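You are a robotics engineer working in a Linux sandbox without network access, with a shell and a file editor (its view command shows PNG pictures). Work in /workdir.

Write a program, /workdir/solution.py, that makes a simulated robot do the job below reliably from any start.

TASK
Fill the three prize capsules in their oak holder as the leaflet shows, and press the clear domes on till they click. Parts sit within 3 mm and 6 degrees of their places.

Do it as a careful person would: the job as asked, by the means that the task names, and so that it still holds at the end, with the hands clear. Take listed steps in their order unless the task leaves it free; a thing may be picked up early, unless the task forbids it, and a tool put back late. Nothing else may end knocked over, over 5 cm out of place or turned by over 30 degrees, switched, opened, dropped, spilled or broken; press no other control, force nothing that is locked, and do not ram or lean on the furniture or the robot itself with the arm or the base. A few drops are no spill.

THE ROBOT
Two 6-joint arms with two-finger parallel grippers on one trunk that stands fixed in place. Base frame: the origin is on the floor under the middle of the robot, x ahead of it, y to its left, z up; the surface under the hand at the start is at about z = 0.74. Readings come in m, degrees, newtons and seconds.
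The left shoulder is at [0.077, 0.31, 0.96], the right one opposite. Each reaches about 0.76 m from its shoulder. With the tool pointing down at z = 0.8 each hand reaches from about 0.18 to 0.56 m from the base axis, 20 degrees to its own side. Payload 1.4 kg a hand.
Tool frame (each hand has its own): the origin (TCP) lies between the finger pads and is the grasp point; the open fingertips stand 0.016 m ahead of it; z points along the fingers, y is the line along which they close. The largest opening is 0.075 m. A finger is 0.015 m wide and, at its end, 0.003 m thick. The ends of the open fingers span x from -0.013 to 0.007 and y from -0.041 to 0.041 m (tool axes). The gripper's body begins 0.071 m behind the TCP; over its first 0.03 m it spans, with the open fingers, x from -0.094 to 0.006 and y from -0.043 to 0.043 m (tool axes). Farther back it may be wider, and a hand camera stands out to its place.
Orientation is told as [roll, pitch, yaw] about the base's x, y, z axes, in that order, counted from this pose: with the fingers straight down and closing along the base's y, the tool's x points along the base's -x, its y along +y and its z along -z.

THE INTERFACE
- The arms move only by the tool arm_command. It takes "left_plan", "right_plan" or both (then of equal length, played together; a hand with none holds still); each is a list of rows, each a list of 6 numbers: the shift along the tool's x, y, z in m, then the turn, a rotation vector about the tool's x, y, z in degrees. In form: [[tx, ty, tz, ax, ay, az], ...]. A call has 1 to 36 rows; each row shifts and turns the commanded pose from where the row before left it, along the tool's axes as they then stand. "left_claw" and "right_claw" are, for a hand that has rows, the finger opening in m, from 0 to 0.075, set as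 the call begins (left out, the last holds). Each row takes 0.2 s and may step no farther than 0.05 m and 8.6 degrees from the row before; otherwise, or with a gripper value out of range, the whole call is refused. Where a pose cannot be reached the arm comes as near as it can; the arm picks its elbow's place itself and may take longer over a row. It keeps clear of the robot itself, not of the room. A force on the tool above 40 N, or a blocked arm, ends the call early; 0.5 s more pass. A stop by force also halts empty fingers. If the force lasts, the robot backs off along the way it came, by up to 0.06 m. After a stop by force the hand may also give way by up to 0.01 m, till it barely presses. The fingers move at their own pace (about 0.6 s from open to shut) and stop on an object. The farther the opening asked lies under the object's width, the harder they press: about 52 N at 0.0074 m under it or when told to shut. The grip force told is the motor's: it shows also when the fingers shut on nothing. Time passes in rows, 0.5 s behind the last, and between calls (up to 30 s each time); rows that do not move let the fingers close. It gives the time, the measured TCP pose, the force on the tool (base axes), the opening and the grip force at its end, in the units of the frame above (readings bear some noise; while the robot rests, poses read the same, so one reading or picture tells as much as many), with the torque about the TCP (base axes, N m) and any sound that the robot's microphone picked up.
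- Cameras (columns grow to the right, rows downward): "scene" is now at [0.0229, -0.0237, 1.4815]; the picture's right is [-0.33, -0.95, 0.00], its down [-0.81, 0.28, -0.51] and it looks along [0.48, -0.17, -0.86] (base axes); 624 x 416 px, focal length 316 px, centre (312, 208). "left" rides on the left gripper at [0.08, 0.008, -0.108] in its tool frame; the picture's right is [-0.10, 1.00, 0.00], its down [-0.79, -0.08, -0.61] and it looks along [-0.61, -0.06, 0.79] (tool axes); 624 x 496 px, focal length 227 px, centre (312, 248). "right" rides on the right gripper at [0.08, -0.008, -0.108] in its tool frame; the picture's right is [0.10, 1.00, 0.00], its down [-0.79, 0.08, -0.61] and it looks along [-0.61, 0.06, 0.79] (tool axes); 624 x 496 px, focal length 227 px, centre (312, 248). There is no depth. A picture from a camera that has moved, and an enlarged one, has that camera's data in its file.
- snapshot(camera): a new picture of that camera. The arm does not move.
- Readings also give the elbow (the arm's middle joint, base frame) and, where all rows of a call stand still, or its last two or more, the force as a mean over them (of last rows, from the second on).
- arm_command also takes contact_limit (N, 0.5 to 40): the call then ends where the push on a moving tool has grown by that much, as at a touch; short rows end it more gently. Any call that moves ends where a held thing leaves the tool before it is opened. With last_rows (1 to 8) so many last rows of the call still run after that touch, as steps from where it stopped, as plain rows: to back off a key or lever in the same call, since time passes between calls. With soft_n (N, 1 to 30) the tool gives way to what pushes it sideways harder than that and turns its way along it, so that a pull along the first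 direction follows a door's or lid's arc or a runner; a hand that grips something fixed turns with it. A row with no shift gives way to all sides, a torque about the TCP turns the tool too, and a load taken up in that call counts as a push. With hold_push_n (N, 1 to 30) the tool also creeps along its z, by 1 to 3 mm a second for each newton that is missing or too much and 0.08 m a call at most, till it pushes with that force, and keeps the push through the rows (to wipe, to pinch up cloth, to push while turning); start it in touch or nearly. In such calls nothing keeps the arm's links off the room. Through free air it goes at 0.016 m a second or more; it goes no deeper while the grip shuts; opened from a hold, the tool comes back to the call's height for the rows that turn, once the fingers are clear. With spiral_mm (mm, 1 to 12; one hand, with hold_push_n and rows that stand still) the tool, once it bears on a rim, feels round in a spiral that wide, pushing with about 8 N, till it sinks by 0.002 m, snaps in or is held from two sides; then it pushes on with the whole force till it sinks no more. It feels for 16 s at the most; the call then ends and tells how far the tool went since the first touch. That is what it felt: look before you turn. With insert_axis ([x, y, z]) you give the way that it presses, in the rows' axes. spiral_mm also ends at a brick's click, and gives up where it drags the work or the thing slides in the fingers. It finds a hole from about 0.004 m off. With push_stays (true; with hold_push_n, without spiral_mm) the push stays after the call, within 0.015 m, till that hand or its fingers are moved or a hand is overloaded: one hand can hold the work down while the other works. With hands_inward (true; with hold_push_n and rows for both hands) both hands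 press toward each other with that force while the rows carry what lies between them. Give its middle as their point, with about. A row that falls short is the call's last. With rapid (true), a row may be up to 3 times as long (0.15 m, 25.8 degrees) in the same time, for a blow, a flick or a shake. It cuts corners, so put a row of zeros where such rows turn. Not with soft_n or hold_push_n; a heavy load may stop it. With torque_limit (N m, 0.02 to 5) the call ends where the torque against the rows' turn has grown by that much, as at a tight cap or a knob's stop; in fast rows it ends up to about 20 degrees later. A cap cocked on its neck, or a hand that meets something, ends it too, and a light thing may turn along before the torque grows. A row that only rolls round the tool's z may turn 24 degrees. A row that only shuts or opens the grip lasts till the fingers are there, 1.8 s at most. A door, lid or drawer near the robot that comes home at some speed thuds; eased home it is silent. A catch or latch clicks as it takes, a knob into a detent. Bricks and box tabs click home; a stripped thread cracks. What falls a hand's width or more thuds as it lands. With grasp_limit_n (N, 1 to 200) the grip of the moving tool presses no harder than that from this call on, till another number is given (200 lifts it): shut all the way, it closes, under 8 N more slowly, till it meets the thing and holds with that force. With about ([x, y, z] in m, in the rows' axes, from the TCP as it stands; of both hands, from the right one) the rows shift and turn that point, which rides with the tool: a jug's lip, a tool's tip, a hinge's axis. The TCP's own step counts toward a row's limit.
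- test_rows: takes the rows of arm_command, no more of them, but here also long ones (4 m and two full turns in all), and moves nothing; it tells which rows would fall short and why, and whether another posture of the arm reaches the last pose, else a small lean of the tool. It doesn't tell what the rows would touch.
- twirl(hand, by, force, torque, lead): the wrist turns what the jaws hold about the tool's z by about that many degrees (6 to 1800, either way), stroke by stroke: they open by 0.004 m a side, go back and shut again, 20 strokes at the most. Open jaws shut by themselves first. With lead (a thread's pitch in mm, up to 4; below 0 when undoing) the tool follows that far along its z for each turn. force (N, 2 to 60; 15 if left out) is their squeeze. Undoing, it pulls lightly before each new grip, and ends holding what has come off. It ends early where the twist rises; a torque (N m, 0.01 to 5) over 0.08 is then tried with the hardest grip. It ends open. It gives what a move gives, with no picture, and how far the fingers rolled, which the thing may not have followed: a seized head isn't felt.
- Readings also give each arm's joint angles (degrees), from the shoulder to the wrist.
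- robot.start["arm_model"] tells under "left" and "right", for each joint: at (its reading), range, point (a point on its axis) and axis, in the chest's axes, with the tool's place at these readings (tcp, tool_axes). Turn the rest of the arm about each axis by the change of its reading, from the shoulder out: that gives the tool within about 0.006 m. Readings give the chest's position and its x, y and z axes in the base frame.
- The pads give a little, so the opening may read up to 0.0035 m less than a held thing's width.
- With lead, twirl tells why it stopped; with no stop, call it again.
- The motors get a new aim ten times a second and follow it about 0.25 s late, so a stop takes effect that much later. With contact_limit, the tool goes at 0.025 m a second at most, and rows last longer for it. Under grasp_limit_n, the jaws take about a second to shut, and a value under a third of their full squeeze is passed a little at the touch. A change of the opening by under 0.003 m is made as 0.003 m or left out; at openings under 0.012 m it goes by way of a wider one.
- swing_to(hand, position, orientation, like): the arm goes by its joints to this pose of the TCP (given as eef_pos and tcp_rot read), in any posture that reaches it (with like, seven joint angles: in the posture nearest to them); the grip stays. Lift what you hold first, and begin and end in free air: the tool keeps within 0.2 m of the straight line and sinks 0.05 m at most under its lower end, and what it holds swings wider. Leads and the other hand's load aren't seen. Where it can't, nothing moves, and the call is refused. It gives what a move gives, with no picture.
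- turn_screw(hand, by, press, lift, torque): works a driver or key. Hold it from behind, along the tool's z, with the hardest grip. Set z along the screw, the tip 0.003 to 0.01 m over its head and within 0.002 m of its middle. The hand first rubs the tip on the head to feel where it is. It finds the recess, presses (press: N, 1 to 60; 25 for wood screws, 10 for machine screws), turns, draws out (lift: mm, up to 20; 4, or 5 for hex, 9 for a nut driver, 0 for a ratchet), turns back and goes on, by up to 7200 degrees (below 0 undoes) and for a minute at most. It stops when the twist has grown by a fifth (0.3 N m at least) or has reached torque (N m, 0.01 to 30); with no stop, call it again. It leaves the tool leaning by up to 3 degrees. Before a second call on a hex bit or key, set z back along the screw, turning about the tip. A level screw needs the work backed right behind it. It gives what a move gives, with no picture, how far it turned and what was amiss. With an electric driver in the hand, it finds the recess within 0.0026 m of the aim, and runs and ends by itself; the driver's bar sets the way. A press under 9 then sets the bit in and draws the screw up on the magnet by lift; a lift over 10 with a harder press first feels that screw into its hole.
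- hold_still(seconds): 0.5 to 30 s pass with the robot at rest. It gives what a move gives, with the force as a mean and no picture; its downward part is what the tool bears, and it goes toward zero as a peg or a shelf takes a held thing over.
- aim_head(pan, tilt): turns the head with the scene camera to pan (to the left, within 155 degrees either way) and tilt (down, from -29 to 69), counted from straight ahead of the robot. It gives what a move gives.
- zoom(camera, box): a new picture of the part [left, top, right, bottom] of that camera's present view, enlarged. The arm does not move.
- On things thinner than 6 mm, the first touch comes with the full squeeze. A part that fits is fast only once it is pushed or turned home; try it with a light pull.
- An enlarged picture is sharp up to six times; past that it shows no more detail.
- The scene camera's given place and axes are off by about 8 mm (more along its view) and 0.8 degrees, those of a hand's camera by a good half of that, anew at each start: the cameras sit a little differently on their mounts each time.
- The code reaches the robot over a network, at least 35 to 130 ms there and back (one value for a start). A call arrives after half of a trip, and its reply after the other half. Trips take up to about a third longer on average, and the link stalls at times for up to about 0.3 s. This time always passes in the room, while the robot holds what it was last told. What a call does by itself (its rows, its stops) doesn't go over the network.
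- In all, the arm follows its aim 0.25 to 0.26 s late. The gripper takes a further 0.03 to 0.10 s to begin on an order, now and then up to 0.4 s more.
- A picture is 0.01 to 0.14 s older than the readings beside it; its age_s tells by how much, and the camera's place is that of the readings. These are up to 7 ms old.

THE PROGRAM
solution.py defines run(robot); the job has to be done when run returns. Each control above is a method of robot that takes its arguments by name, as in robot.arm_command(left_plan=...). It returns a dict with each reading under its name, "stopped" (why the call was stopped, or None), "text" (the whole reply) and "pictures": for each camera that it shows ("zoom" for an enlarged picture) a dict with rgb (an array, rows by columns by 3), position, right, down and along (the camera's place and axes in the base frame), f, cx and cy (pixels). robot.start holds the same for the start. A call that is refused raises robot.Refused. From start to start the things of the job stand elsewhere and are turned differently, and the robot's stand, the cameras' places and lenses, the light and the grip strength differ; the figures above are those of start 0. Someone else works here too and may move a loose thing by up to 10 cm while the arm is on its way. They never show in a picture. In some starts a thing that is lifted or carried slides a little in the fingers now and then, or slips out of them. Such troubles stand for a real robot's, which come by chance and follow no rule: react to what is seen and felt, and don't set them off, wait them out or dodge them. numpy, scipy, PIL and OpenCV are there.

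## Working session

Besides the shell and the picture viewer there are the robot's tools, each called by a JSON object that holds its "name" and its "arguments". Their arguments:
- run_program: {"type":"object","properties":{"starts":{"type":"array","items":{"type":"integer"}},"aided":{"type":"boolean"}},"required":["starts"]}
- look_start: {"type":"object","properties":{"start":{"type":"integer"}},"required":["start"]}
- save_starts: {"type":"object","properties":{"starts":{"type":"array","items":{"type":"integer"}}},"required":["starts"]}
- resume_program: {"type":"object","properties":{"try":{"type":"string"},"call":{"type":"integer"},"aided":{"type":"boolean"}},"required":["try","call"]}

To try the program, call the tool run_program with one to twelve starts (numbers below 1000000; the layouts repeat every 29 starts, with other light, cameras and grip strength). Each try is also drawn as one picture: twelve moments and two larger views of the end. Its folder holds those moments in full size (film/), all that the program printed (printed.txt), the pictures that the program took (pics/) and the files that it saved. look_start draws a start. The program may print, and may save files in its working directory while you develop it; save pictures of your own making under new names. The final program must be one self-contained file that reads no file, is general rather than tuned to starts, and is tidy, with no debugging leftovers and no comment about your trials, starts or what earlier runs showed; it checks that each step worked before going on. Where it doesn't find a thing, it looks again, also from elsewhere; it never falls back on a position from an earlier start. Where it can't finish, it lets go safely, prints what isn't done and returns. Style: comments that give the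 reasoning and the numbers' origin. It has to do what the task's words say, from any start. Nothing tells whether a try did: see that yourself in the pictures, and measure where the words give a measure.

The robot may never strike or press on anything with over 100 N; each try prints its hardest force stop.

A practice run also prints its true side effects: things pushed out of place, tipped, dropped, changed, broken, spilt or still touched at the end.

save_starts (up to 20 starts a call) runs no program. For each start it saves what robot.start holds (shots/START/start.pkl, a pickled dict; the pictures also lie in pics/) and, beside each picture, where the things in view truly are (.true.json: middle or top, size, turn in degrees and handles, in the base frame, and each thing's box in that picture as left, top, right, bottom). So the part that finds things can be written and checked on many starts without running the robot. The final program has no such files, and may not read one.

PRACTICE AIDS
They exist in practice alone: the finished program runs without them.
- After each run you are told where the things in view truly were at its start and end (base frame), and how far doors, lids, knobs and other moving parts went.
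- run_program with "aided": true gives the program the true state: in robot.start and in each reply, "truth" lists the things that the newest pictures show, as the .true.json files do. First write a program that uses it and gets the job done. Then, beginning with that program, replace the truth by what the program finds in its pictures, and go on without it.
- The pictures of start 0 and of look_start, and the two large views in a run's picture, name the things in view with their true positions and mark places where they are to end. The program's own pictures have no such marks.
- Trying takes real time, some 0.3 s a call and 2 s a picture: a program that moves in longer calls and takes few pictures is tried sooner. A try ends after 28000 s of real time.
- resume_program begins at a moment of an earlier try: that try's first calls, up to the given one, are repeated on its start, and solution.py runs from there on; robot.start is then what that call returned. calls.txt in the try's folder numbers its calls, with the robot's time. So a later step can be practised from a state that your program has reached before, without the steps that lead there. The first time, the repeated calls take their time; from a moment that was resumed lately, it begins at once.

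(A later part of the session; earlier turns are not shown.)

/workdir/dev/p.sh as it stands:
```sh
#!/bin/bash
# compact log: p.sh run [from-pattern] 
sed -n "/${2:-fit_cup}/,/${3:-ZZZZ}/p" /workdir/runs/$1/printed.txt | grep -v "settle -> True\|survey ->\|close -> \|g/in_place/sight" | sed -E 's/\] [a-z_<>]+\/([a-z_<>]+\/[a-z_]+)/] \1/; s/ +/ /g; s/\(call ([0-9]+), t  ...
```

```bash
cd /workdir; dev/p.sh 020_start4 'fit_charm star' '\[90\]' | grep -v "see_holder\|loop\|dipped" | cut -c1-140 | head -75
```

```text
achieve == fit_charm star #154
 [36] g/charm_in_cup star sup 0.63 vis 0.60 off [ 0. 5.4 0. 0. 0.1 -25.7] at [460.4 102. 754. ] yaw -25.7
 charm_in_cup -> none
 [37] g/close_up star sup 0.90 vis 0.58 off [ -1.5 -0.5 -0. 0. 0. -35.2] at [510.5 71.6 740. ] yaw 36.8
 close_up -> yaw -107.2 TRUTH [0.51, 0.069, 0.746] yaw 253 tilt 0
carry star at [510.5 71.6 740. ] put_charm left cost 37.1 lean 8 goal [460.4 96.6] yaw -37 #158
 [38] reach_for/sight star sup 0.98 vis 0.62 off [-0.5 -0. 1.4 -0.4 -0. -0.4] at [510. 71.6 741.4] yaw -107.6
 [39] held/in_hand star sup 0.78 vis 0.81 off [ 5.5 -0.4 -5.5 0.4 -10.2 2.2] at [ 5.5 -0.4 -5.5] yaw -87.8
 [41] see_cup/sight pink cup sup 0.92 vis 0.80 off [ 0.3 0.5 0.2 -0.6 0.1 0. ] at [460.8 97.2 751.2] yaw 0.0
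 [42] see_cup/sight pink cup sup 0.96 vis 0.81 off [-1. -1.3 -0.4 -0.8 0.3 0. ] at [459.8 95.9 750.6] yaw -0.0
 PREDROP cup moved [-1. -1.3 -0.4] charm-cup [0.4 1.5] heading 51 TRUTH [0.459, 0.092, 0.782] yaw -39 tilt 10
 [43] g/charm_in_cup star sup 0.99 vis 0.49 off [-2.7 -3.4 0. 0. 0. 0.6] at [457.7 93.2 754. ] yaw -36.4
 charm_in_cup -> off [-2.7 -3.4] yaw -36.4 TRUTH [0.458, 0.091, 0.76] yaw -37 tilt 0 cup TRUTH [0.46, 0.094, 0.765] yaw -63 tilt 0
turn_cup 36.4 #191
 [44] reach_for/sight pink cup sup 0.84 vis 1.00 off [-0.4 -1.6 -0.7 0.5 0.2 0. ] at [460. 95. 750.3] yaw -0.0
 [45] g/charm_in_cup star sup 0.92 vis 0.50 off [-1.5 -3.9 -0. -0. -0. 1.8] at [458.9 92.7 754. ] yaw 1.8
 charm_in_cup -> off [-1.5 -3.9] yaw 1.8 TRUTH [0.459, 0.091, 0.76] yaw 1 tilt 0 cup TRUTH [0.459, 0.095, 0.765] yaw -24 tilt 0
achieve == fit_charm heart #210
 [46] g/charm_in_cup heart sup 0.69 vis 0.44 off [ -2.3 -0.5 0. -0. 0. 114.4] at [458.1 21.2 754. ] yaw 114.4
 charm_in_cup -> none
 [47] g/close_up heart sup 0.75 vis 1.00 off [ 0.1 -3.9 -0. -0. 0. -62.9] at [518. 134.4 740. ] yaw 63.1
 close_up -> yaw 63.1 TRUTH [0.518, 0.133, 0.746] yaw 63 tilt 0
carry heart at [518. 134.4 740. ] put_charm left cost 0.8 lean 20 goal [460.4 21.6] yaw 5 #214
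 [48] reach_for/sight heart sup 0.81 vis 0.75 off [-0.9 -0.2 1.1 -0.1 0. 1.8] at [517.1 134.2 741.1] yaw 64.9
 [49] held/in_hand heart sup 0.89 vis 0.75 off [1.5 0.1 0.2 1. 6.3 2.6] at [1.5 0.1 0.2] yaw 42.7
 [51] see_cup/sight green cup sup 0.92 vis 0.98 off [-0.7 -1.3 -0. 0.4 0. -0. ] at [459.7 20.3 751. ] yaw -0.0
 [52] see_cup/sight green cup sup 0.98 vis 0.75 off [ 0.8 1.9 -0.1 0.3 0.2 0. ] at [460.4 22.2 750.9] yaw 0.0
 PREDROP cup moved [ 0.8 1.9 -0.1] charm-cup [-1. -1.9] heading -37 TRUTH [0.46, 0.018, 0.782] yaw 2 tilt 4
 [53] g/charm_in_cup heart sup 0.81 vis 0.79 off [ 1.1 -3. -0. 0.1 0. 6.9] at [461.5 18.6 754. ] yaw 12.0
 charm_in_cup -> off [ 1.1 -3. ] yaw 12.1 TRUTH [0.458, 0.017, 0.763] yaw -6 tilt 38 cup TRUTH [0.46, 0.021, 0.765] yaw -73 tilt 0
turn_cup -12.1 #248
 [54] reach_for/sight green cup sup 0.79 vis 1.00 off [ 0.6 -0.4 -1.3 0.1 0.2 -0. ] at [461. 21.2 749.7] yaw -0.0
 [55] g/charm_in_cup heart sup 0.73 vis 0.67 off [ 0.3 -3.8 -0. -0.1 -0. -2. ] at [460.7 17.8 754. ] yaw -2.1
 charm_in_cup -> off [ 0.3 -3.8] yaw -2.0 TRUTH [0.458, 0.016, 0.763] yaw -18 tilt 38 cup TRUTH [0.46, 0.019, 0.765] yaw -85 tilt 0
achieve == fit_charm flower #264
 [56] g/charm_in_cup flower sup 0.70 vis 0.44 off [-3.9 4. -0. 0. -0. 23.3] at [456.5 -49.4 754. ] yaw 23.3
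 charm_in_cup -> none
 [57] g/close_up flower sup 0.85 vis 1.00 off [-3.1 -1. -0. 0. 0. 35.4] at [486.5 264.7 740. ] yaw 107.4
 close_up -> yaw 35.4 TRUTH [0.486, 0.263, 0.746] yaw 36 tilt 0
carry flower at [486.5 264.7 740. ] put_charm left cost 0.3 lean 20 goal [460.4 -53.4] yaw 5 #268
 [58] reach_for/sight flower sup 0.77 vis 1.00 off [ 1.3 0.6 -1.6 -0.2 -0. -0.9] at [487.8 265.3 738.3] yaw 34.6
 [59] held/in_hand flower sup 0.82 vis 0.69 off [ 0.2 -0.2 0. -0.2 1. 0.8] at [ 0.2 -0.2 0. ] yaw -179.2
 [61] see_cup/sight blue cup sup 0.93 vis 1.00 off [ 0.1 -1.4 -0.4 0.5 0.2 0. ] at [460.4 -54.8 750.6] yaw 0.0
 [62] see_cup/sight blue cup sup 0.97 vis 0.75 off [0.6 0.6 0.1 0.4 0.3 0. ] at [461. -54.2 751.1] yaw 0.0
 PREDROP cup moved [0.6 0.6 0.1] charm-cup [-0.6 -0.1] heading -32 TRUTH [0.459, -0.055, 0.781] yaw 5 tilt 1
 [63] g/charm_in_cup flower sup 0.97 vis 0.52 off [-0.8 -0.4 -0. -0. -0. 1. ] at [459.5 -53.8 754. ] yaw 149.6
 charm_in_cup -> off [-0.8 -0.4] yaw 149.6 TRUTH [0.459, -0.054, 0.76] yaw 5 tilt 0 cup TRUTH [0.46, -0.056, 0.765] yaw -38 tilt 0
turn_cup -149.6 #298
 [64] reach_for/sight blue cup sup 0.69 vis 1.00 off [-1.9 -0.8 -1.1 -1. 0.1 0. ] at [458.5 -54.2 749.9] yaw -0.0
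 [65] g/charm_in_cup flower sup 0.88 vis 0.54 off [ 0.6 0.5 -0. -0. -0. 1.2] at [461. -52.9 754. ] yaw 75.8
 charm_in_cup -> off [0.6 0.5] yaw 75.8 TRUTH [0.461, -0.054, 0.76] yaw -69 tilt 0 cup TRUTH [0.461, -0.055, 0.765] yaw 251 tilt 0
turn_cup -75.8 #318
 [66] reach_for/sight blue cup sup 0.72 vis 1.00 off [-0.7 0.6 -1.1 -0.9 0. 0. ] at [459.7 -52.8 749.9] yaw -0.0
 [67] g/charm_in_cup flower sup 0.91 vis 0.54 off [ 0.6 0.6 -0. 0. 0. -0.9] at [461. -52.8 754. ] yaw -0.1
 charm_in_cup -> off [0.6 0.6] yaw -0.1 TRUTH [0.461, -0.055, 0.76] yaw 216 tilt 0 cup TRUTH [0.46, -0.054, 0.765] yaw 175 tilt 0
achieve == fit_dome #342
 in_place -> False TRUTH [0.372, -0.073, 0.754] yaw -21 tilt 0 cup TRUTH [0.459, 0.095, 0.765] yaw -24 tilt 0
carry dome at [370. -73. 740.] put_dome left cost 0.1 lean 20 goal [460.4 96.6] yaw 23 #345
 [69] reach_for/sight dome sup 0.79 vis 1.00 off [ 1.1 1.4 -0.2 0.2 0.2 -0. ] at [371.1 -71.6 739.8] yaw -0.0
 [70] held/in_hand dome sup 0.79 vis 0.89 off [ 1.7 0.1 1.2 0.1 -0.4 0. ] at [1.7 0.1 1.2] yaw 50.3
 [72] put_dome/in_hand dome sup 0.81 vis 0.89 off [ 0. -0. -0.1 0. -0.2 -0. ] at [ 0. -0. -0.1] yaw 50.3
 [73] see_cup/sight pink cup sup 0.87 vis 1.00 off [-0.8 1.3 -0. 0.2 0.2 -0. ] at [459.6 97.9 751. ] yaw -0.0
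 in_place -> False TRUTH [0.459, 0.095, 0.788] yaw 3 tilt 0 cup TRUTH [0.459, 0.095, 0.765] yaw -24 tilt 0
carry dome at [ 527. -291. 740.] put_dome right cost 0.5 lean 24 goal [460.4 96.6] yaw 44 #373
 [75] reach_for/sight dome sup 0.81 vis 1.00 off [ 0.3 -4.1 0.2 -0.2 0.3 0. ] at [ 527.3 -295.1 740.2] yaw 0.0
 [76] held/in_hand dome sup 0.67 vis 0.88 off [-1.1 -0.2 -0.1 -0.5 0.7 -0. ] at [-1.1 -0.2 -0.1] yaw -1.1
 settle -> False n 4 miss [-1.6 -3.1 -5.4 0.3 -0.4 -0. ] F [-1.6, -0.9, 2.1]
 [78] put_dome/in_hand dome sup 0.59 vis 0.88 off [-0.5 0.3 -0.2 1.1 6.1 -0. ] at [-0.5 0.3 -0.2] yaw -1.1
 [79] see_cup/sight pink cup sup 0.71 vis 1.00 off [-1. 1.6 -0.5 -0.4 -0.2 0. ] at [459.4 98.2 750.5] yaw 0.0
 settle -> False n 3 miss [-3.2 -3.1 -9. -0.4 0.4 0.1] F [-3.0, -3.9, 7.7]
 [80] held/in_hand dome sup 0.52 vis 0.88 off [-2.7 0.4 0.3 1.8 15.4 0.2] at [-2.7 0.4 0.3] yaw -0.7
Trying again: the dome doesn't get over its cup
 in_place -> False TRUTH [0.394, 0.075, 0.754] yaw 25 tilt 180 cup TRUTH [0.461, 0.096, 0.771] yaw -28 tilt 27
carry dome at [318. 30. 740.] put_dome left cost 0.2 lean 20 goal [460.4 96.6] yaw 19 #415
 [82] reach_for/sight dome sup 0.20 vis 1.00 off [11.1 -6.8 -0.2 0.1 0. -0. ] at [329.1 23.2 739.8] yaw 0.0
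```

```bash
cd /workdir && ls && wc -l src/*.py dev/*.py && cat dev/build.sh && cat src/a_base.py src/b_shapes.py
```

```text
dev
mont.py
pics
runs
shots
solution.py
src
start0
t1.py
t10.py
t11.py
t12.py
t13.py
t14.py
t15.py
t16.py
t17.py
t18.py
t19.py
t2.py
t20.py
t21.py
t22.py
t23.py
t24.py
t25.py
t26.py
t27.py
t28.py
t29.py
t3.py
t30.py
t31.py
t32.py
t33.py
t34.py
t35.py
t36.py
t4.py
t5.py
t6.py
t7.py
t8.py
t9.py
tab.py
tmp
   109 src/a_base.py
   127 src/b_shapes.py
   339 src/c_vision.py
   314 src/d_arm.py
   215 src/e_table.py
   145 src/f_plan.py
   448 src/g_job.py
    41 dev/ex1.py
    45 dev/ex2.py
    24 dev/ex3.py
    13 dev/ex4.py
    34 dev/ex5.py
    26 dev/ex6.py
    21 dev/ex7.py
    61 dev/exc.py
    37 dev/kin.py
    90 dev/log.py
    10 dev/mv.py
     8 dev/see.py
    11 dev/show.py
    64 dev/util.py
    31 dev/vis0.py
  2213 total
#!/bin/bash
# usage: dev/build.sh [extra files]
cd /workdir; cat src/[a-z]_*.py "$@" > solution.py; python3 -c "import ast;ast.parse(open('solution.py').read())"
"""Fill three prize capsules in their oak holder and click the domes on.

The head camera maps the table, with the holder as its yardstick. The arms' readings are
degrees off, so each arm is calibrated by looking at the holder, and every grasp and every
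fit is aimed with the hand camera, which sees part, fingers and holder in one picture.
Lengths are in m and angles in radians unless a name or comment says otherwise.
"""
import copy
from collections import Counter, namedtuple

import cv2
import numpy as np
from scipy.optimize import least_squares
from scipy.spatial import ConvexHull
from scipy.spatial.transform import Rotation

MM = 0.001
DEG = np.pi / 180
UP = np.array([0.0, 0.0, 1.0])
POINTING_DOWN = np.diag([-1.0, 1.0, -1.0])  # the tool's axes at zero roll, pitch and yaw
TABLE = 0.74  # height of the table top, from the task

# The leaflet, from left to right as one faces the holder's label: cup colour and its charm.
# It shows each charm in the middle of its cup, with the loop pointing away from the label.
LEAFLET = (("pink", "star"), ("green", "heart"), ("blue", "flower"))

# Sizes of the holder and the parts, measured in enlarged pictures.
HOLDER_HALF = (36.3 * MM, 125.3 * MM)
HOLDER_HEIGHT = 20 * MM
HOLE_PITCH, HOLE_RADIUS, HOLE_DEPTH = 75 * MM, 18.3 * MM, 9 * MM
CUP_HEIGHT, CUP_SHOULDER, CUP_FLOOR, CUP_MOUTH = 28 * MM, 22 * MM, 3 * MM, 18 * MM
SEAT = HOLDER_HEIGHT - HOLE_DEPTH  # a cup's foot in its hole, above the table


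class Trouble(Exception):
    """A step didn't work; the job looks at the table again and retries."""


# ---------------------------------------------------------------- poses (4 x 4 matrices)

def turn(vector):
    """Rotation matrix of a rotation vector."""
    return cv2.Rodrigues(np.asarray(vector, float))[0]


def turn_of(matrix):
    return Rotation.from_matrix(matrix).as_rotvec()


def pose(position=(0, 0, 0), rotation=np.eye(3)):
    result = np.eye(4)
    result[:3, :3], result[:3, 3] = rotation, position
    return result


def inverse(t):
    return pose(-t[:3, :3].T @ t[:3, 3], t[:3, :3].T)


def apply(t, points):
    return np.asarray(points) @ t[:3, :3].T + t[:3, 3]


def nudged(t, step):
    """The pose shifted by step[:3] and turned about its own origin by step[3:] (world axes)."""
    return pose(t[:3, 3] + step[:3], turn(step[3:]) @ t[:3, :3])


def shifted(t, shift):
    return pose(t[:3, 3] + shift, t[:3, :3])


def gap(start, end):
    """The step that nudges one pose into another."""
    return np.r_[end[:3, 3] - start[:3, 3], turn_of(end[:3, :3] @ start[:3, :3].T)]


def upright(position, yaw=0.0):
    return pose(position, turn(UP * yaw))


def yaw_of(t):
    return np.arctan2(t[1, 0], t[0, 0])


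def tilt_of(t):
    return np.arccos(np.clip(t[2, 2], -1, 1))


def wrap(angle):
    return (angle + np.pi) % (2 * np.pi) - np.pi


def apart(a, b):
    """Horizontal distance of two poses."""
    return np.linalg.norm(a[:2, 3] - b[:2, 3])


def spread(across, height, tilt, yaw):
    """Standard deviations of a pose, from mm and degrees."""
    return np.array([across * MM, across * MM, height * MM, tilt * DEG, tilt * DEG, yaw * DEG])


def tool_pose(reply, side):
    """The TCP's pose as the motors read it."""
    angles = Rotation.from_euler("xyz", reply[side + "_tcp_rot"], degrees=True)
    return pose(reply[side + "_eef_pos"], angles.as_matrix() @ POINTING_DOWN)


# ---------------------------------------------------------------- shapes

def faces_of(piece):
    """The planes that bound a convex piece."""
    return np.unique(ConvexHull(piece).equations.round(9), axis=0)


class Shape:
    """A thing as convex pieces (for its outline) and closed edges that show from above.

    The origin lies in the middle of its foot. colour is (hue, its range, least chroma), the
    hue in degrees after white balance. signs tells for each piece and crease whether it is
    whiter (1) or darker (-1) inside; clear pieces don't hide each other.
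    """

    def __init__(self, name, pieces, creases=(), colour=None, signs=None, clear=False):
        self.name, self.pieces, self.creases = name, pieces, creases
        self.colour, self.signs, self.clear = colour, signs, clear
        self.solids = [] if clear else [faces_of(piece) for piece in pieces]
        self.points = np.vstack(pieces)
        self.height = self.points[:, 2].max()
        self.radius = np.hypot(self.points[:, 0], self.points[:, 1]).max()


def ring(radius, z, y=0.0, count=48):
    angle = np.linspace(0, 2 * np.pi, count, endpoint=False)
    return np.c_[radius * np.cos(angle), y + radius * np.sin(angle), np.full(count, z)]


def lathe(*profile):
    """A convex round piece from (radius, height) pairs in mm."""
    return np.vstack([ring(r * MM, z * MM) for r, z in profile])


def holder_shape():
    top = np.array([[x * HOLDER_HALF[0], y * HOLDER_HALF[1], HOLDER_HEIGHT]
                    for x, y in ((-1, -1), (1, -1), (1, 1), (-1, 1))])
    holes = [ring(HOLE_RADIUS, HOLDER_HEIGHT, k * HOLE_PITCH) for k in (1, 0, -1)]
    return Shape("holder", [np.vstack([top, top - UP * 18.2 * MM])], [top] + holes)


def cup_shape(name, hue, hue_range):
    """A foot, a wider band and the spigot that takes the dome; in a hole the foot is hidden."""
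    foot, band = lathe((17.1, 0), (18, 1), (18, 12.9)), lathe((22, 12.9), (22, 22))
    spigot = lathe((19.65, 22), (19.65, 26.8), (18.6, 28))
    creases = [ring(CUP_MOUTH, CUP_HEIGHT), ring(19.65 * MM, CUP_SHOULDER), ring(22 * MM, CUP_SHOULDER)]
    shape = Shape(name, [foot, band, spigot], creases + [ring(22 * MM, 12.9 * MM)], (hue, hue_range, 0.22))
    shape.seated = Shape(name, [band, spigot], creases, shape.colour)
    return shape


def dome_shape():
    """A short tube under a flattened half ball.

    On the table its inner wall shows through the outer one; off it, its rim is a white ring.
    """
    angles = np.linspace(0, 88 * DEG, 14)
    walls = [lathe((r, 0), *zip(r * np.cos(angles), 11.5 + (top - 11.5) * np.sin(angles)))
             for r, top in ((22, 28), (19.8, 26.7))]
    shape = Shape("dome", walls, clear=True)
    shape.lifted = Shape("dome", walls[:1], [ring(22 * MM, 0), ring(20 * MM, 0)], signs=(1, 1, -1), clear=True)
    return shape


def charm_shape(name, sectors, loop, hue, hue_range):
    """A puffy charm: its outline (convex sectors, mm, loop toward +x) shrinks to both faces."""
    layers = ((0, 0.79), (2.9, 1), (9.1, 1), (12, 0.79))
    pieces = [np.vstack([np.c_[sector * scale, np.full(len(sector), z)] for z, scale in layers]) * MM
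              for sector in sectors]
    shape = Shape(name, pieces, (), (hue, hue_range, 0.3))
    shape.loop = np.array([loop, 0, 6]) * MM
    shape.folds = 5 if len(sectors) == 5 else 1  # so many ways round it has the same outline
    return shape


def five_fold(first, radii):
    """Five like sectors; the radii (mm) spread evenly over 72 degrees from the first angle on."""
    return [np.vstack([[0, 0], np.c_[radii * np.cos(a), radii * np.sin(a)]])
            for a in (np.linspace(first + 72 * k, first + 72 * (k + 1), len(radii)) * DEG for k in range(5))]


def heart_sectors(width=0.72, length=0.79, middle=2.0):
    """The common heart curve, cut where it is hollow."""
    t = np.linspace(0, np.pi, 25)
    x = (13 * np.cos(t) - 5 * np.cos(2 * t) - 2 * np.cos(3 * t) - np.cos(4 * t)) * length + middle
    half = np.c_[x, 16 * np.sin(t) ** 3 * width]
    return [np.vstack([[0, 0], part * [1, side]]) for side in (1, -1)
            for part in (half[:18], half[17:21], half[20:])]


HOLDER = holder_shape()
DOME = dome_shape()
# The dispenser's clear tube is no part of the job, but it is tall and its collar looks like a dome.
TUBE = Shape("tube", [lathe((14, 0), (14, 70.6)), lathe((20.1, 70.6), (20.1, 75.6)), lathe((17.2, 75.6), (17.2, 82))],
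             [ring(15 * MM, 82 * MM)])
CUPS = {"pink": cup_shape("pink cup", 338, 16), "blue": cup_shape("blue cup", 217, 22),
        "green": cup_shape("green cup", 126, 17)}  # the dispenser's catch cup has hue 148
PETAL = np.array([7.5, 10, 11.15, 11.8, 12, 11.8, 11.15, 10, 7.5])
CHARMS = {"star": charm_shape("star", five_fold(-36, np.array([6.1, 12, 6.1])), 13, 49, 10),
          "heart": charm_shape("heart", heart_sectors(), 10, 357, 9),
          "flower": charm_shape("flower", five_fold(-18, PETAL), 13, 20, 10)}


def finger(side, opening):
    """A finger in tool axes, as seen from the side: a wedge whose +x edge is straight.

    Each row is a cut: z, the slanting edge's x and the thickness, in mm.
    """
    cuts = ((16.5, -5, 2.9), (-10, -28, 7.6), (-37, -56, 18), (-50, -92, 24), (-71, -92, 24))
    corners = [np.array([[x, side * (opening / MM / 2 + y), z] for x in (6, far) for y in (0, thick)])
               for z, far, thick in cuts]
    return [np.vstack(pair) * MM for pair in zip(corners, corners[1:])]


def hand_pieces(opening):
    """What hides things from the hand camera: both fingers and the gripper's body."""
    body = np.array([[x, y, z] for x in (6, -94) for y in (-50, 50) for z in (-62, -90)]) * MM
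    return finger(1, opening) + finger(-1, opening) + [body]


def rim_pieces(cup):
    """A flat collar round the mouth of a cup at this pose: it hides what the cup's wall hides."""
    inner, outer = (ring(radius, CUP_HEIGHT, count=16) for radius in (CUP_MOUTH + 0.8 * MM, 60 * MM))
    sectors = np.stack([inner, outer, np.roll(inner, 1, 0), np.roll(outer, 1, 0)], 1)
    return [apply(cup, np.vstack([sector, sector - UP * 0.2 * MM])) for sector in sectors]
```

```bash
cd /workdir && cat src/c_vision.py
```

```text
# ---------------------------------------------------------------- pictures

def given_camera(picture):
    axes = np.c_[picture["right"], picture["down"], picture["along"]]
    return pose(picture["position"], Rotation.from_matrix(axes).as_matrix())


def enlarged(robot, name, camera, focal, centre, points):
    """A picture of that camera which just holds the points, enlarged six times at the most."""
    local = apply(inverse(camera), points)
    pixels = np.clip(centre + focal * local[:, :2] / np.maximum(local[:, 2:], 5 * MM), 0, 2 * centre)
    low, high = pixels.min(0), pixels.max(0)
    half = centre * np.clip(((high - low) / 2 / centre).max(), 1 / 6, 1)
    middle = np.clip((low + high) / 2, half, 2 * centre - half)
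    box = [float(value) for value in (*(middle - half), *(middle + half))]
    return robot.zoom(camera=name, box=box)["pictures"]["zoom"]


def around(shape, where, margin):
    """Corners of a box that holds the thing with a margin."""
    low, high = shape.points.min(0) - margin, shape.points.max(0) + margin
    return apply(where, np.stack(np.meshgrid(*zip(low, high)), -1).reshape(-1, 3))


def white_balance(picture):
    """Gains that make the table, which fills most of the picture, grey."""
    table = np.median(picture["rgb"].reshape(-1, 3), 0)
    return table.mean() / table


def obstructed(eye, points, solids, margin):
    """Which lines from the eye to the points cut one of these convex solids, grown by the margin."""
    hidden = np.zeros(len(points), bool)
    for faces in solids:
        at_eye = faces[:, :3] @ eye + faces[:, 3] - margin
        nearing = at_eye - (points @ faces[:, :3].T + faces[:, 3] - margin)
        share = at_eye / np.where(nearing == 0, 1e-12, nearing)
        enters = np.where(nearing >= 0, share, 0).max(1)
        leaves = np.where(nearing < 0, share, 1).min(1)
        hidden |= np.maximum(enters, 0) < np.minimum(leaves, 1)
    return hidden


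class View:
    """A picture with the best known pose of its camera; gains take out its colour cast."""

    def __init__(self, picture, camera, gains=(1, 1, 1)):
        self.rgb = picture["rgb"].astype(np.float32) * np.float32(gains)
        self.focal, self.centre = picture["f"], np.array([picture["cx"], picture["cy"]])
        self.size = np.array(self.rgb.shape[1::-1])
        self.camera = camera
        smooth = cv2.GaussianBlur(self.rgb, (0, 0), 0.8)
        self.tone = np.sqrt(smooth + 8)  # the root lets edges in shadow count as well
        red, green, blue = cv2.split(smooth)
        a, b = red - (green + blue) / 2, (green - blue) * 0.866
        self.hue = np.degrees(np.arctan2(b, a))  # glare adds white, which leaves the hue alone
        self.chroma = np.hypot(a, b) / (smooth.max(2) + 20)
        self.grains, self.colours = {}, {}
        self.blockers, self.faces = [], []

    def behind(self, blockers):
        """The same view, knowing that these convex pieces hide what lies behind them."""
        view = copy.copy(self)
        view.blockers = [piece for piece in blockers if self.overlaps(piece)]
        view.faces = [faces_of(piece) for piece in view.blockers]
        return view

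    def seen_from(self, frame):
        """The same view, told in the axes of that frame."""
        view = copy.copy(self)
        view.camera = inverse(frame) @ self.camera
        return view.behind([apply(inverse(frame), piece) for piece in self.blockers])

    def overlaps(self, piece):
        pixels = self.project(piece)
        return np.all(pixels.max(0) > 0) and np.all(pixels.min(0) < self.size)

    def hides(self, points):
        """Which points' lines of sight pass through a blocker, or within 0.8 mm of it."""
        return obstructed(self.camera[:3, 3], points, self.faces, 0.8 * MM)

    def local(self, points):
        return (np.asarray(points) - self.camera[:3, 3]) @ self.camera[:3, :3]

    def project(self, points):
        local = self.local(points)
        return self.centre + self.focal * local[..., :2] / np.maximum(local[..., 2:], 5 * MM)

    def rays(self, pixels):
        flat = (np.asarray(pixels, float) - self.centre) / self.focal
        return np.concatenate([flat, np.ones_like(flat[..., :1])], -1) @ self.camera[:3, :3].T

    def on_level(self, pixels, z):
        rays, eye = self.rays(pixels), self.camera[:3, 3]
        return eye + rays * (z - eye[2]) / rays[..., 2:]

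    def scale(self, point):
        """Pixels per metre at that point."""
        return self.focal / self.local(point)[2]

    def shows(self, pixels, margin=2):
        return np.all((pixels > margin) & (pixels < self.size - margin), -1)

    def likeness(self, shape):
        """From 0 to 1 for each pixel: how well it has that thing's colour."""
        if shape.colour not in self.colours:
            hue, hue_range, chroma = shape.colour
            off = np.abs((self.hue - hue + 180) % 360 - 180) / hue_range
            strong = np.clip(self.chroma / chroma * 1.5 - 1, 0, 1)
            self.colours[shape.colour] = np.clip(2.5 - 2 * off, 0, 1) * strong
        return self.colours[shape.colour]

    def grain(self, width):
        """The way that edges run, as cosine and sine of twice their angle; faint ones count too."""
        width = round(width)
        if width not in self.grains:
            grey = cv2.GaussianBlur(self.tone.mean(2), (0, 0), 0.35 * width)
            down, right = np.gradient(grey)
            field = np.dstack([right ** 2 - down ** 2, 2 * right * down])
            self.grains[width] = field / (right ** 2 + down ** 2 + (0.12 / width) ** 2)[..., None]
        return self.grains[width]

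    def uncovered(self, pieces):
        """1 where none of these convex pieces covers the picture, else 0."""
        mask = np.ones(self.rgb.shape[:2], np.float32)
        for piece in pieces:
            cv2.fillConvexPoly(mask, np.int32(hull_of(self.project(piece))), 0)
        return mask


def sample(image, pixels):
    """Image values at an array (rows, columns, 2) of pixel places; a pixel's middle is at .5."""
    return cv2.remap(image, (pixels - 0.5).astype(np.float32), None, cv2.INTER_LINEAR,
                     borderMode=cv2.BORDER_REPLICATE)


def hull_order(pixels):
    return cv2.convexHull(pixels.astype(np.float32), returnPoints=False)[:, 0]


def hull_of(pixels):
    return pixels[hull_order(pixels)]


def outward(polygon):
    along = np.roll(polygon, -1, 0) - polygon
    length = np.linalg.norm(along, axis=1) + 1e-9
    return np.c_[along[:, 1], -along[:, 0]] / length[:, None], length


def outside(polygon, pixels):
    """How far pixels lie outside a convex polygon (below 0 inside)."""
    normals = outward(polygon)[0]
    return (pixels @ normals.T - (polygon * normals).sum(1)).max(-1)


def placed(shape, where):
    return [apply(where, piece) for piece in shape.pieces]


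def edges_of(view, shape, where, count):
    """Points on the edges that the thing shows: own place, normal in the picture, and the
    number of the edge (first the pieces' outlines, then the creases)."""
    pixels = [view.project(piece) for piece in placed(shape, where)]
    orders = [hull_order(p) for p in pixels]
    hulls = [p[order] for p, order in zip(pixels, orders)]
    loops = [piece[order] for piece, order in zip(shape.pieces, orders)] + list(shape.creases)
    spacing = max(min(outward(hull_of(np.vstack(hulls)))[1].sum(), view.size.sum()) / count, 1.0)
    eye = apply(inverse(where), view.camera[:3, 3])
    points, normals, numbers = [], [], []
    for i, loop in enumerate(loops):
        normal, length = outward(view.project(apply(where, loop)))
        middle = view.project(apply(where, loop.mean(0)))
        normal *= np.sign(((view.project(apply(where, loop)) - middle) * normal).sum())
        ends = np.cumsum(length)
        run = np.arange(spacing / 2, ends[-1], max(spacing, ends[-1] / (4 * count)))
        side = np.searchsorted(ends, run)
        share = 1 - (ends[side] - run) / length[side]
        at = loop[side] + share[:, None] * (np.roll(loop, -1, 0)[side] - loop[side])
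        seen = view.project(apply(where, at))
        beyond = np.array([outside(hull, seen) for hull in hulls])
        if i < len(hulls):
            keep = np.all(np.delete(beyond, i, 0) > 0.3, 0) | shape.clear
        else:  # where a crease runs along the outline, it counts once
            keep = (beyond.min(0) < -1.5) & ~obstructed(eye, at, shape.solids, -0.05 * MM)
        points.append(at[keep])
        normals.append(normal[side][keep])
        numbers.append(np.full(keep.sum(), i))
    return np.vstack(points), np.vstack(normals), np.concatenate(numbers)


def visible_edges(view, shape, where, count=240):
    """The same for the edges that nothing else hides, with their share of all."""
    points, normals, numbers = edges_of(view, shape, where, count)
    world = apply(where, points)
    keep = view.shows(view.project(world)) & ~view.hides(world)
    return points[keep], normals[keep], numbers[keep], keep.sum() / max(len(keep), 1)


def slopes(image, pixels, normals, reach):
    """The image's slope along each normal: (offsets, slopes by point, offset and channel)."""
    step = 0.5 if reach < 6 else 1.0
    offsets = np.arange(-np.ceil(reach) - 2 * step, np.ceil(reach) + 2.1 * step, step)
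    values = sample(image, pixels[:, None] + normals[:, None] * offsets[None, :, None])
    values = values.reshape(len(pixels), len(offsets), -1)
    return offsets[1:-1], (values[:, 2:] - values[:, :-2]) / (2 * step)


def peaks(offsets, strength, reach):
    """The nearest strong peak of each row, to a fraction of a pixel: (offset, strength)."""
    middle = strength[:, 1:-1]
    is_peak = (middle >= strength[:, :-2]) & (middle >= strength[:, 2:])
    merit = is_peak * np.sqrt(np.maximum(middle, 0)) * np.exp(-0.5 * (offsets[1:-1] / reach) ** 2)
    rows, best = np.arange(len(strength)), merit.argmax(1) + 1
    before, top, after = (strength[rows, best + k] for k in (-1, 0, 1))
    fine = np.clip((before - after) / np.minimum(2 * (before - 2 * top + after), -1e-9), -0.5, 0.5)
    return offsets[best] + fine * (offsets[1] - offsets[0]), top * (merit.max(1) > 0)


# Where a thing was found. support is the share of its visible edges that the picture has too,
# visible the share of its edges in sight, information the inverse of the pose's covariance.
Fit = namedtuple("Fit", "where support visible information")


def fit(view, shape, guess, sigma, reach, start=None):
    """Move a thing's model till its edges lie on the picture's.

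    guess and sigma are what is known beforehand; edges are sought up to reach (m) away.
    While the reach is long the outline is sought by its colour, so other edges don't lure it.
    """
    where = guess if start is None else start
    scale = view.scale(where[:3, 3])
    last = max(2.0, 0.5 * MM * scale)
    reach = max(reach * scale, last)
    reaches = np.r_[np.geomspace(reach, last, 2 + int(3 * np.log(reach / last))), last, last]
    for reach in reaches:
        points, normals, numbers, visible = visible_edges(view, shape, where)
        if len(points) < 15:
            return Fit(where, 0.0, visible, np.zeros((6, 6)))
        pixels = view.project(apply(where, points))
        offsets, slope = slopes(view.tone, pixels, normals, reach)
        if shape.signs:  # white shows best in blue, even over the yellow of oak
            contrast = -1.7 * slope[..., 2] * np.take(shape.signs, numbers)[:, None]
        else:
            contrast = np.linalg.norm(slope, axis=2)
        if shape.colour and reach > 2 * last:
            outline = numbers < len(shape.pieces)
            contrast[outline] = -2 * slopes(view.likeness(shape), pixels, normals, reach)[1][outline, :, 0]
        offset, strength = peaks(offsets, contrast, reach)
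        found = strength > 0.12
        targets = pixels + normals * offset[:, None]
        for _ in range(4):
            world = apply(where, points)
            local = view.local(world)
            miss = ((targets - view.project(world)) * normals).sum(1)
            pull = np.c_[normals, -(normals * local[:, :2]).sum(1) / local[:, 2]]
            pull = (pull * view.focal / local[:, 2:]) @ view.camera[:3, :3].T
            jacobian = np.c_[pull, np.cross(world - where[:3, 3], pull)]
            # Neighbouring points err alike, so each is trusted only to half the reach.
            weight = found / (1 + (miss / (0.3 * reach)) ** 2) ** 2 / (0.5 * reach) ** 2
            information = jacobian.T @ (jacobian * weight[:, None])
            step = np.linalg.solve(information + np.diag(sigma ** -2.0),
                                   jacobian.T @ (weight * miss) + gap(where, guess) / sigma ** 2)
            where = nudged(where, step)
    # The outline and each crease count alike: long edges may lie on a shadow's, small holes won't.
    groups = np.maximum(numbers - len(shape.pieces) + 1, 0)
    weights = 1 / np.maximum(np.bincount(groups), 30)[groups]
    return Fit(where, np.average(found & (np.abs(miss) < 0.45 * last), weights=weights), visible, information)


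def search(view, shape, guess, reach, step):
    """Try the thing at every point of a level grid round the guess; gives the best (score, pose).

    The score, up to 1, is for edges that run the right way and, where the thing has a colour,
    for that colour just inside its outline and not outside.
    """
    ticks = np.arange(-reach, reach + step / 2, step)
    shifts = np.stack(np.meshgrid(ticks, ticks, [0.0]), -1).reshape(-1, 3)
    points, normals, numbers = edges_of(view, shape, guess, 48)
    pixels = view.project(apply(guess, points) + shifts[:, None])
    slack = max(1.5, step * view.scale(guess[:3, 3]))
    depth = view.local(guess[:3, 3])[2]
    in_front = [piece for piece in view.blockers if view.local(piece)[:, 2].min() < depth]
    known = view.shows(pixels) * sample(view.uncovered(in_front), pixels)
    doubled = np.c_[normals[:, 0] ** 2 - normals[:, 1] ** 2, 2 * normals[:, 0] * normals[:, 1]]
    merit = (sample(view.grain(slack), pixels) * doubled).sum(-1)
    if shape.colour:
        inner, outer = (sample(view.likeness(shape), pixels + k * slack * normals) for k in (-1.5, 1.5))
        merit = np.where(numbers < len(shape.pieces), 0.3 * merit + 0.7 * (inner - outer), merit)
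    scores = (merit * known).sum(1) / np.maximum(known.sum(1), 0.4 * len(points) + 1)
    return scores.max(), shifted(guess, shifts[scores.argmax()])


def hunt(view, shape, guesses, sigma, reach, step, keep=4):
    """Search round each guess, fit the most promising finds, and give the best fit.

    A fit may stick on a neighbouring edge, so the best is begun again from all sides, mostly
    along what the picture fixes least, till that no longer helps.
    """
    finds = sorted((search(view, shape, guess, reach, step) for guess in guesses), key=lambda f: -f[0])
    fits = [(fit(view, shape, where, sigma, 1.5 * step), where) for _, where in finds[:keep]]
    best, guess = max(fits, key=lambda pair: pair[0].support)
    draws = np.random.default_rng(0)
    for _ in range(4):
        firmness = best.information / np.trace(best.information[:3, :3] + 1e-9) / (0.6 * step) ** 2
        root = np.linalg.cholesky(np.linalg.inv(firmness + np.diag(sigma ** -2.0)))
        starts = [nudged(best.where, root @ draw * sign) for draw in draws.normal(size=(2, 6)) for sign in (1, -1)]
        other = max((fit(view, shape, guess, sigma, 2 * step, start) for start in starts), key=lambda f: f.support)
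        if other.support < best.support + 0.02:
            break
        best = other
    return best


def variants(where, rises=(0,), yaws=(0,)):
    """The pose raised by each rise (mm) and turned by each yaw (degrees)."""
    return [nudged(where, np.r_[UP * rise * MM, UP * yaw * DEG]) for rise in rises for yaw in yaws]


def loop_signs(view, shape, where):
    """For each way round that this charm's outline allows, what speaks for it (below 0: against).

    The loop is a shiny ring of 2 mm radius: fine, strong detail just outside the outline.
    A place that is out of sight counts neither way.
    """
    scale = view.scale(where[:3, 3])
    grey = cv2.GaussianBlur(view.tone.mean(2), (0, 0), 0.1 * MM * scale)
    detail = np.abs(grey - cv2.medianBlur(np.uint8(grey * 15), 2 * int(MM * scale) + 1) / np.float32(15))
    margin = 2 * int(0.5 * MM * scale + 1) + 1
    free = cv2.erode(view.uncovered(placed(shape, where)), np.ones((margin, margin)))
    disc = shape.loop + np.vstack([ring(radius * MM, 0) for radius in (1, 1.5, 2, 2.5)])
    signs = []
    for turned in variants(where, yaws=np.arange(shape.folds) * 360 / shape.folds):
        points = apply(turned, disc)
        pixels = view.project(points)[None]
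        signs.append(np.mean((sample(detail, pixels)[0] - 0.15) * sample(free, pixels)[0] * ~view.hides(points)))
    return np.array(signs)
```

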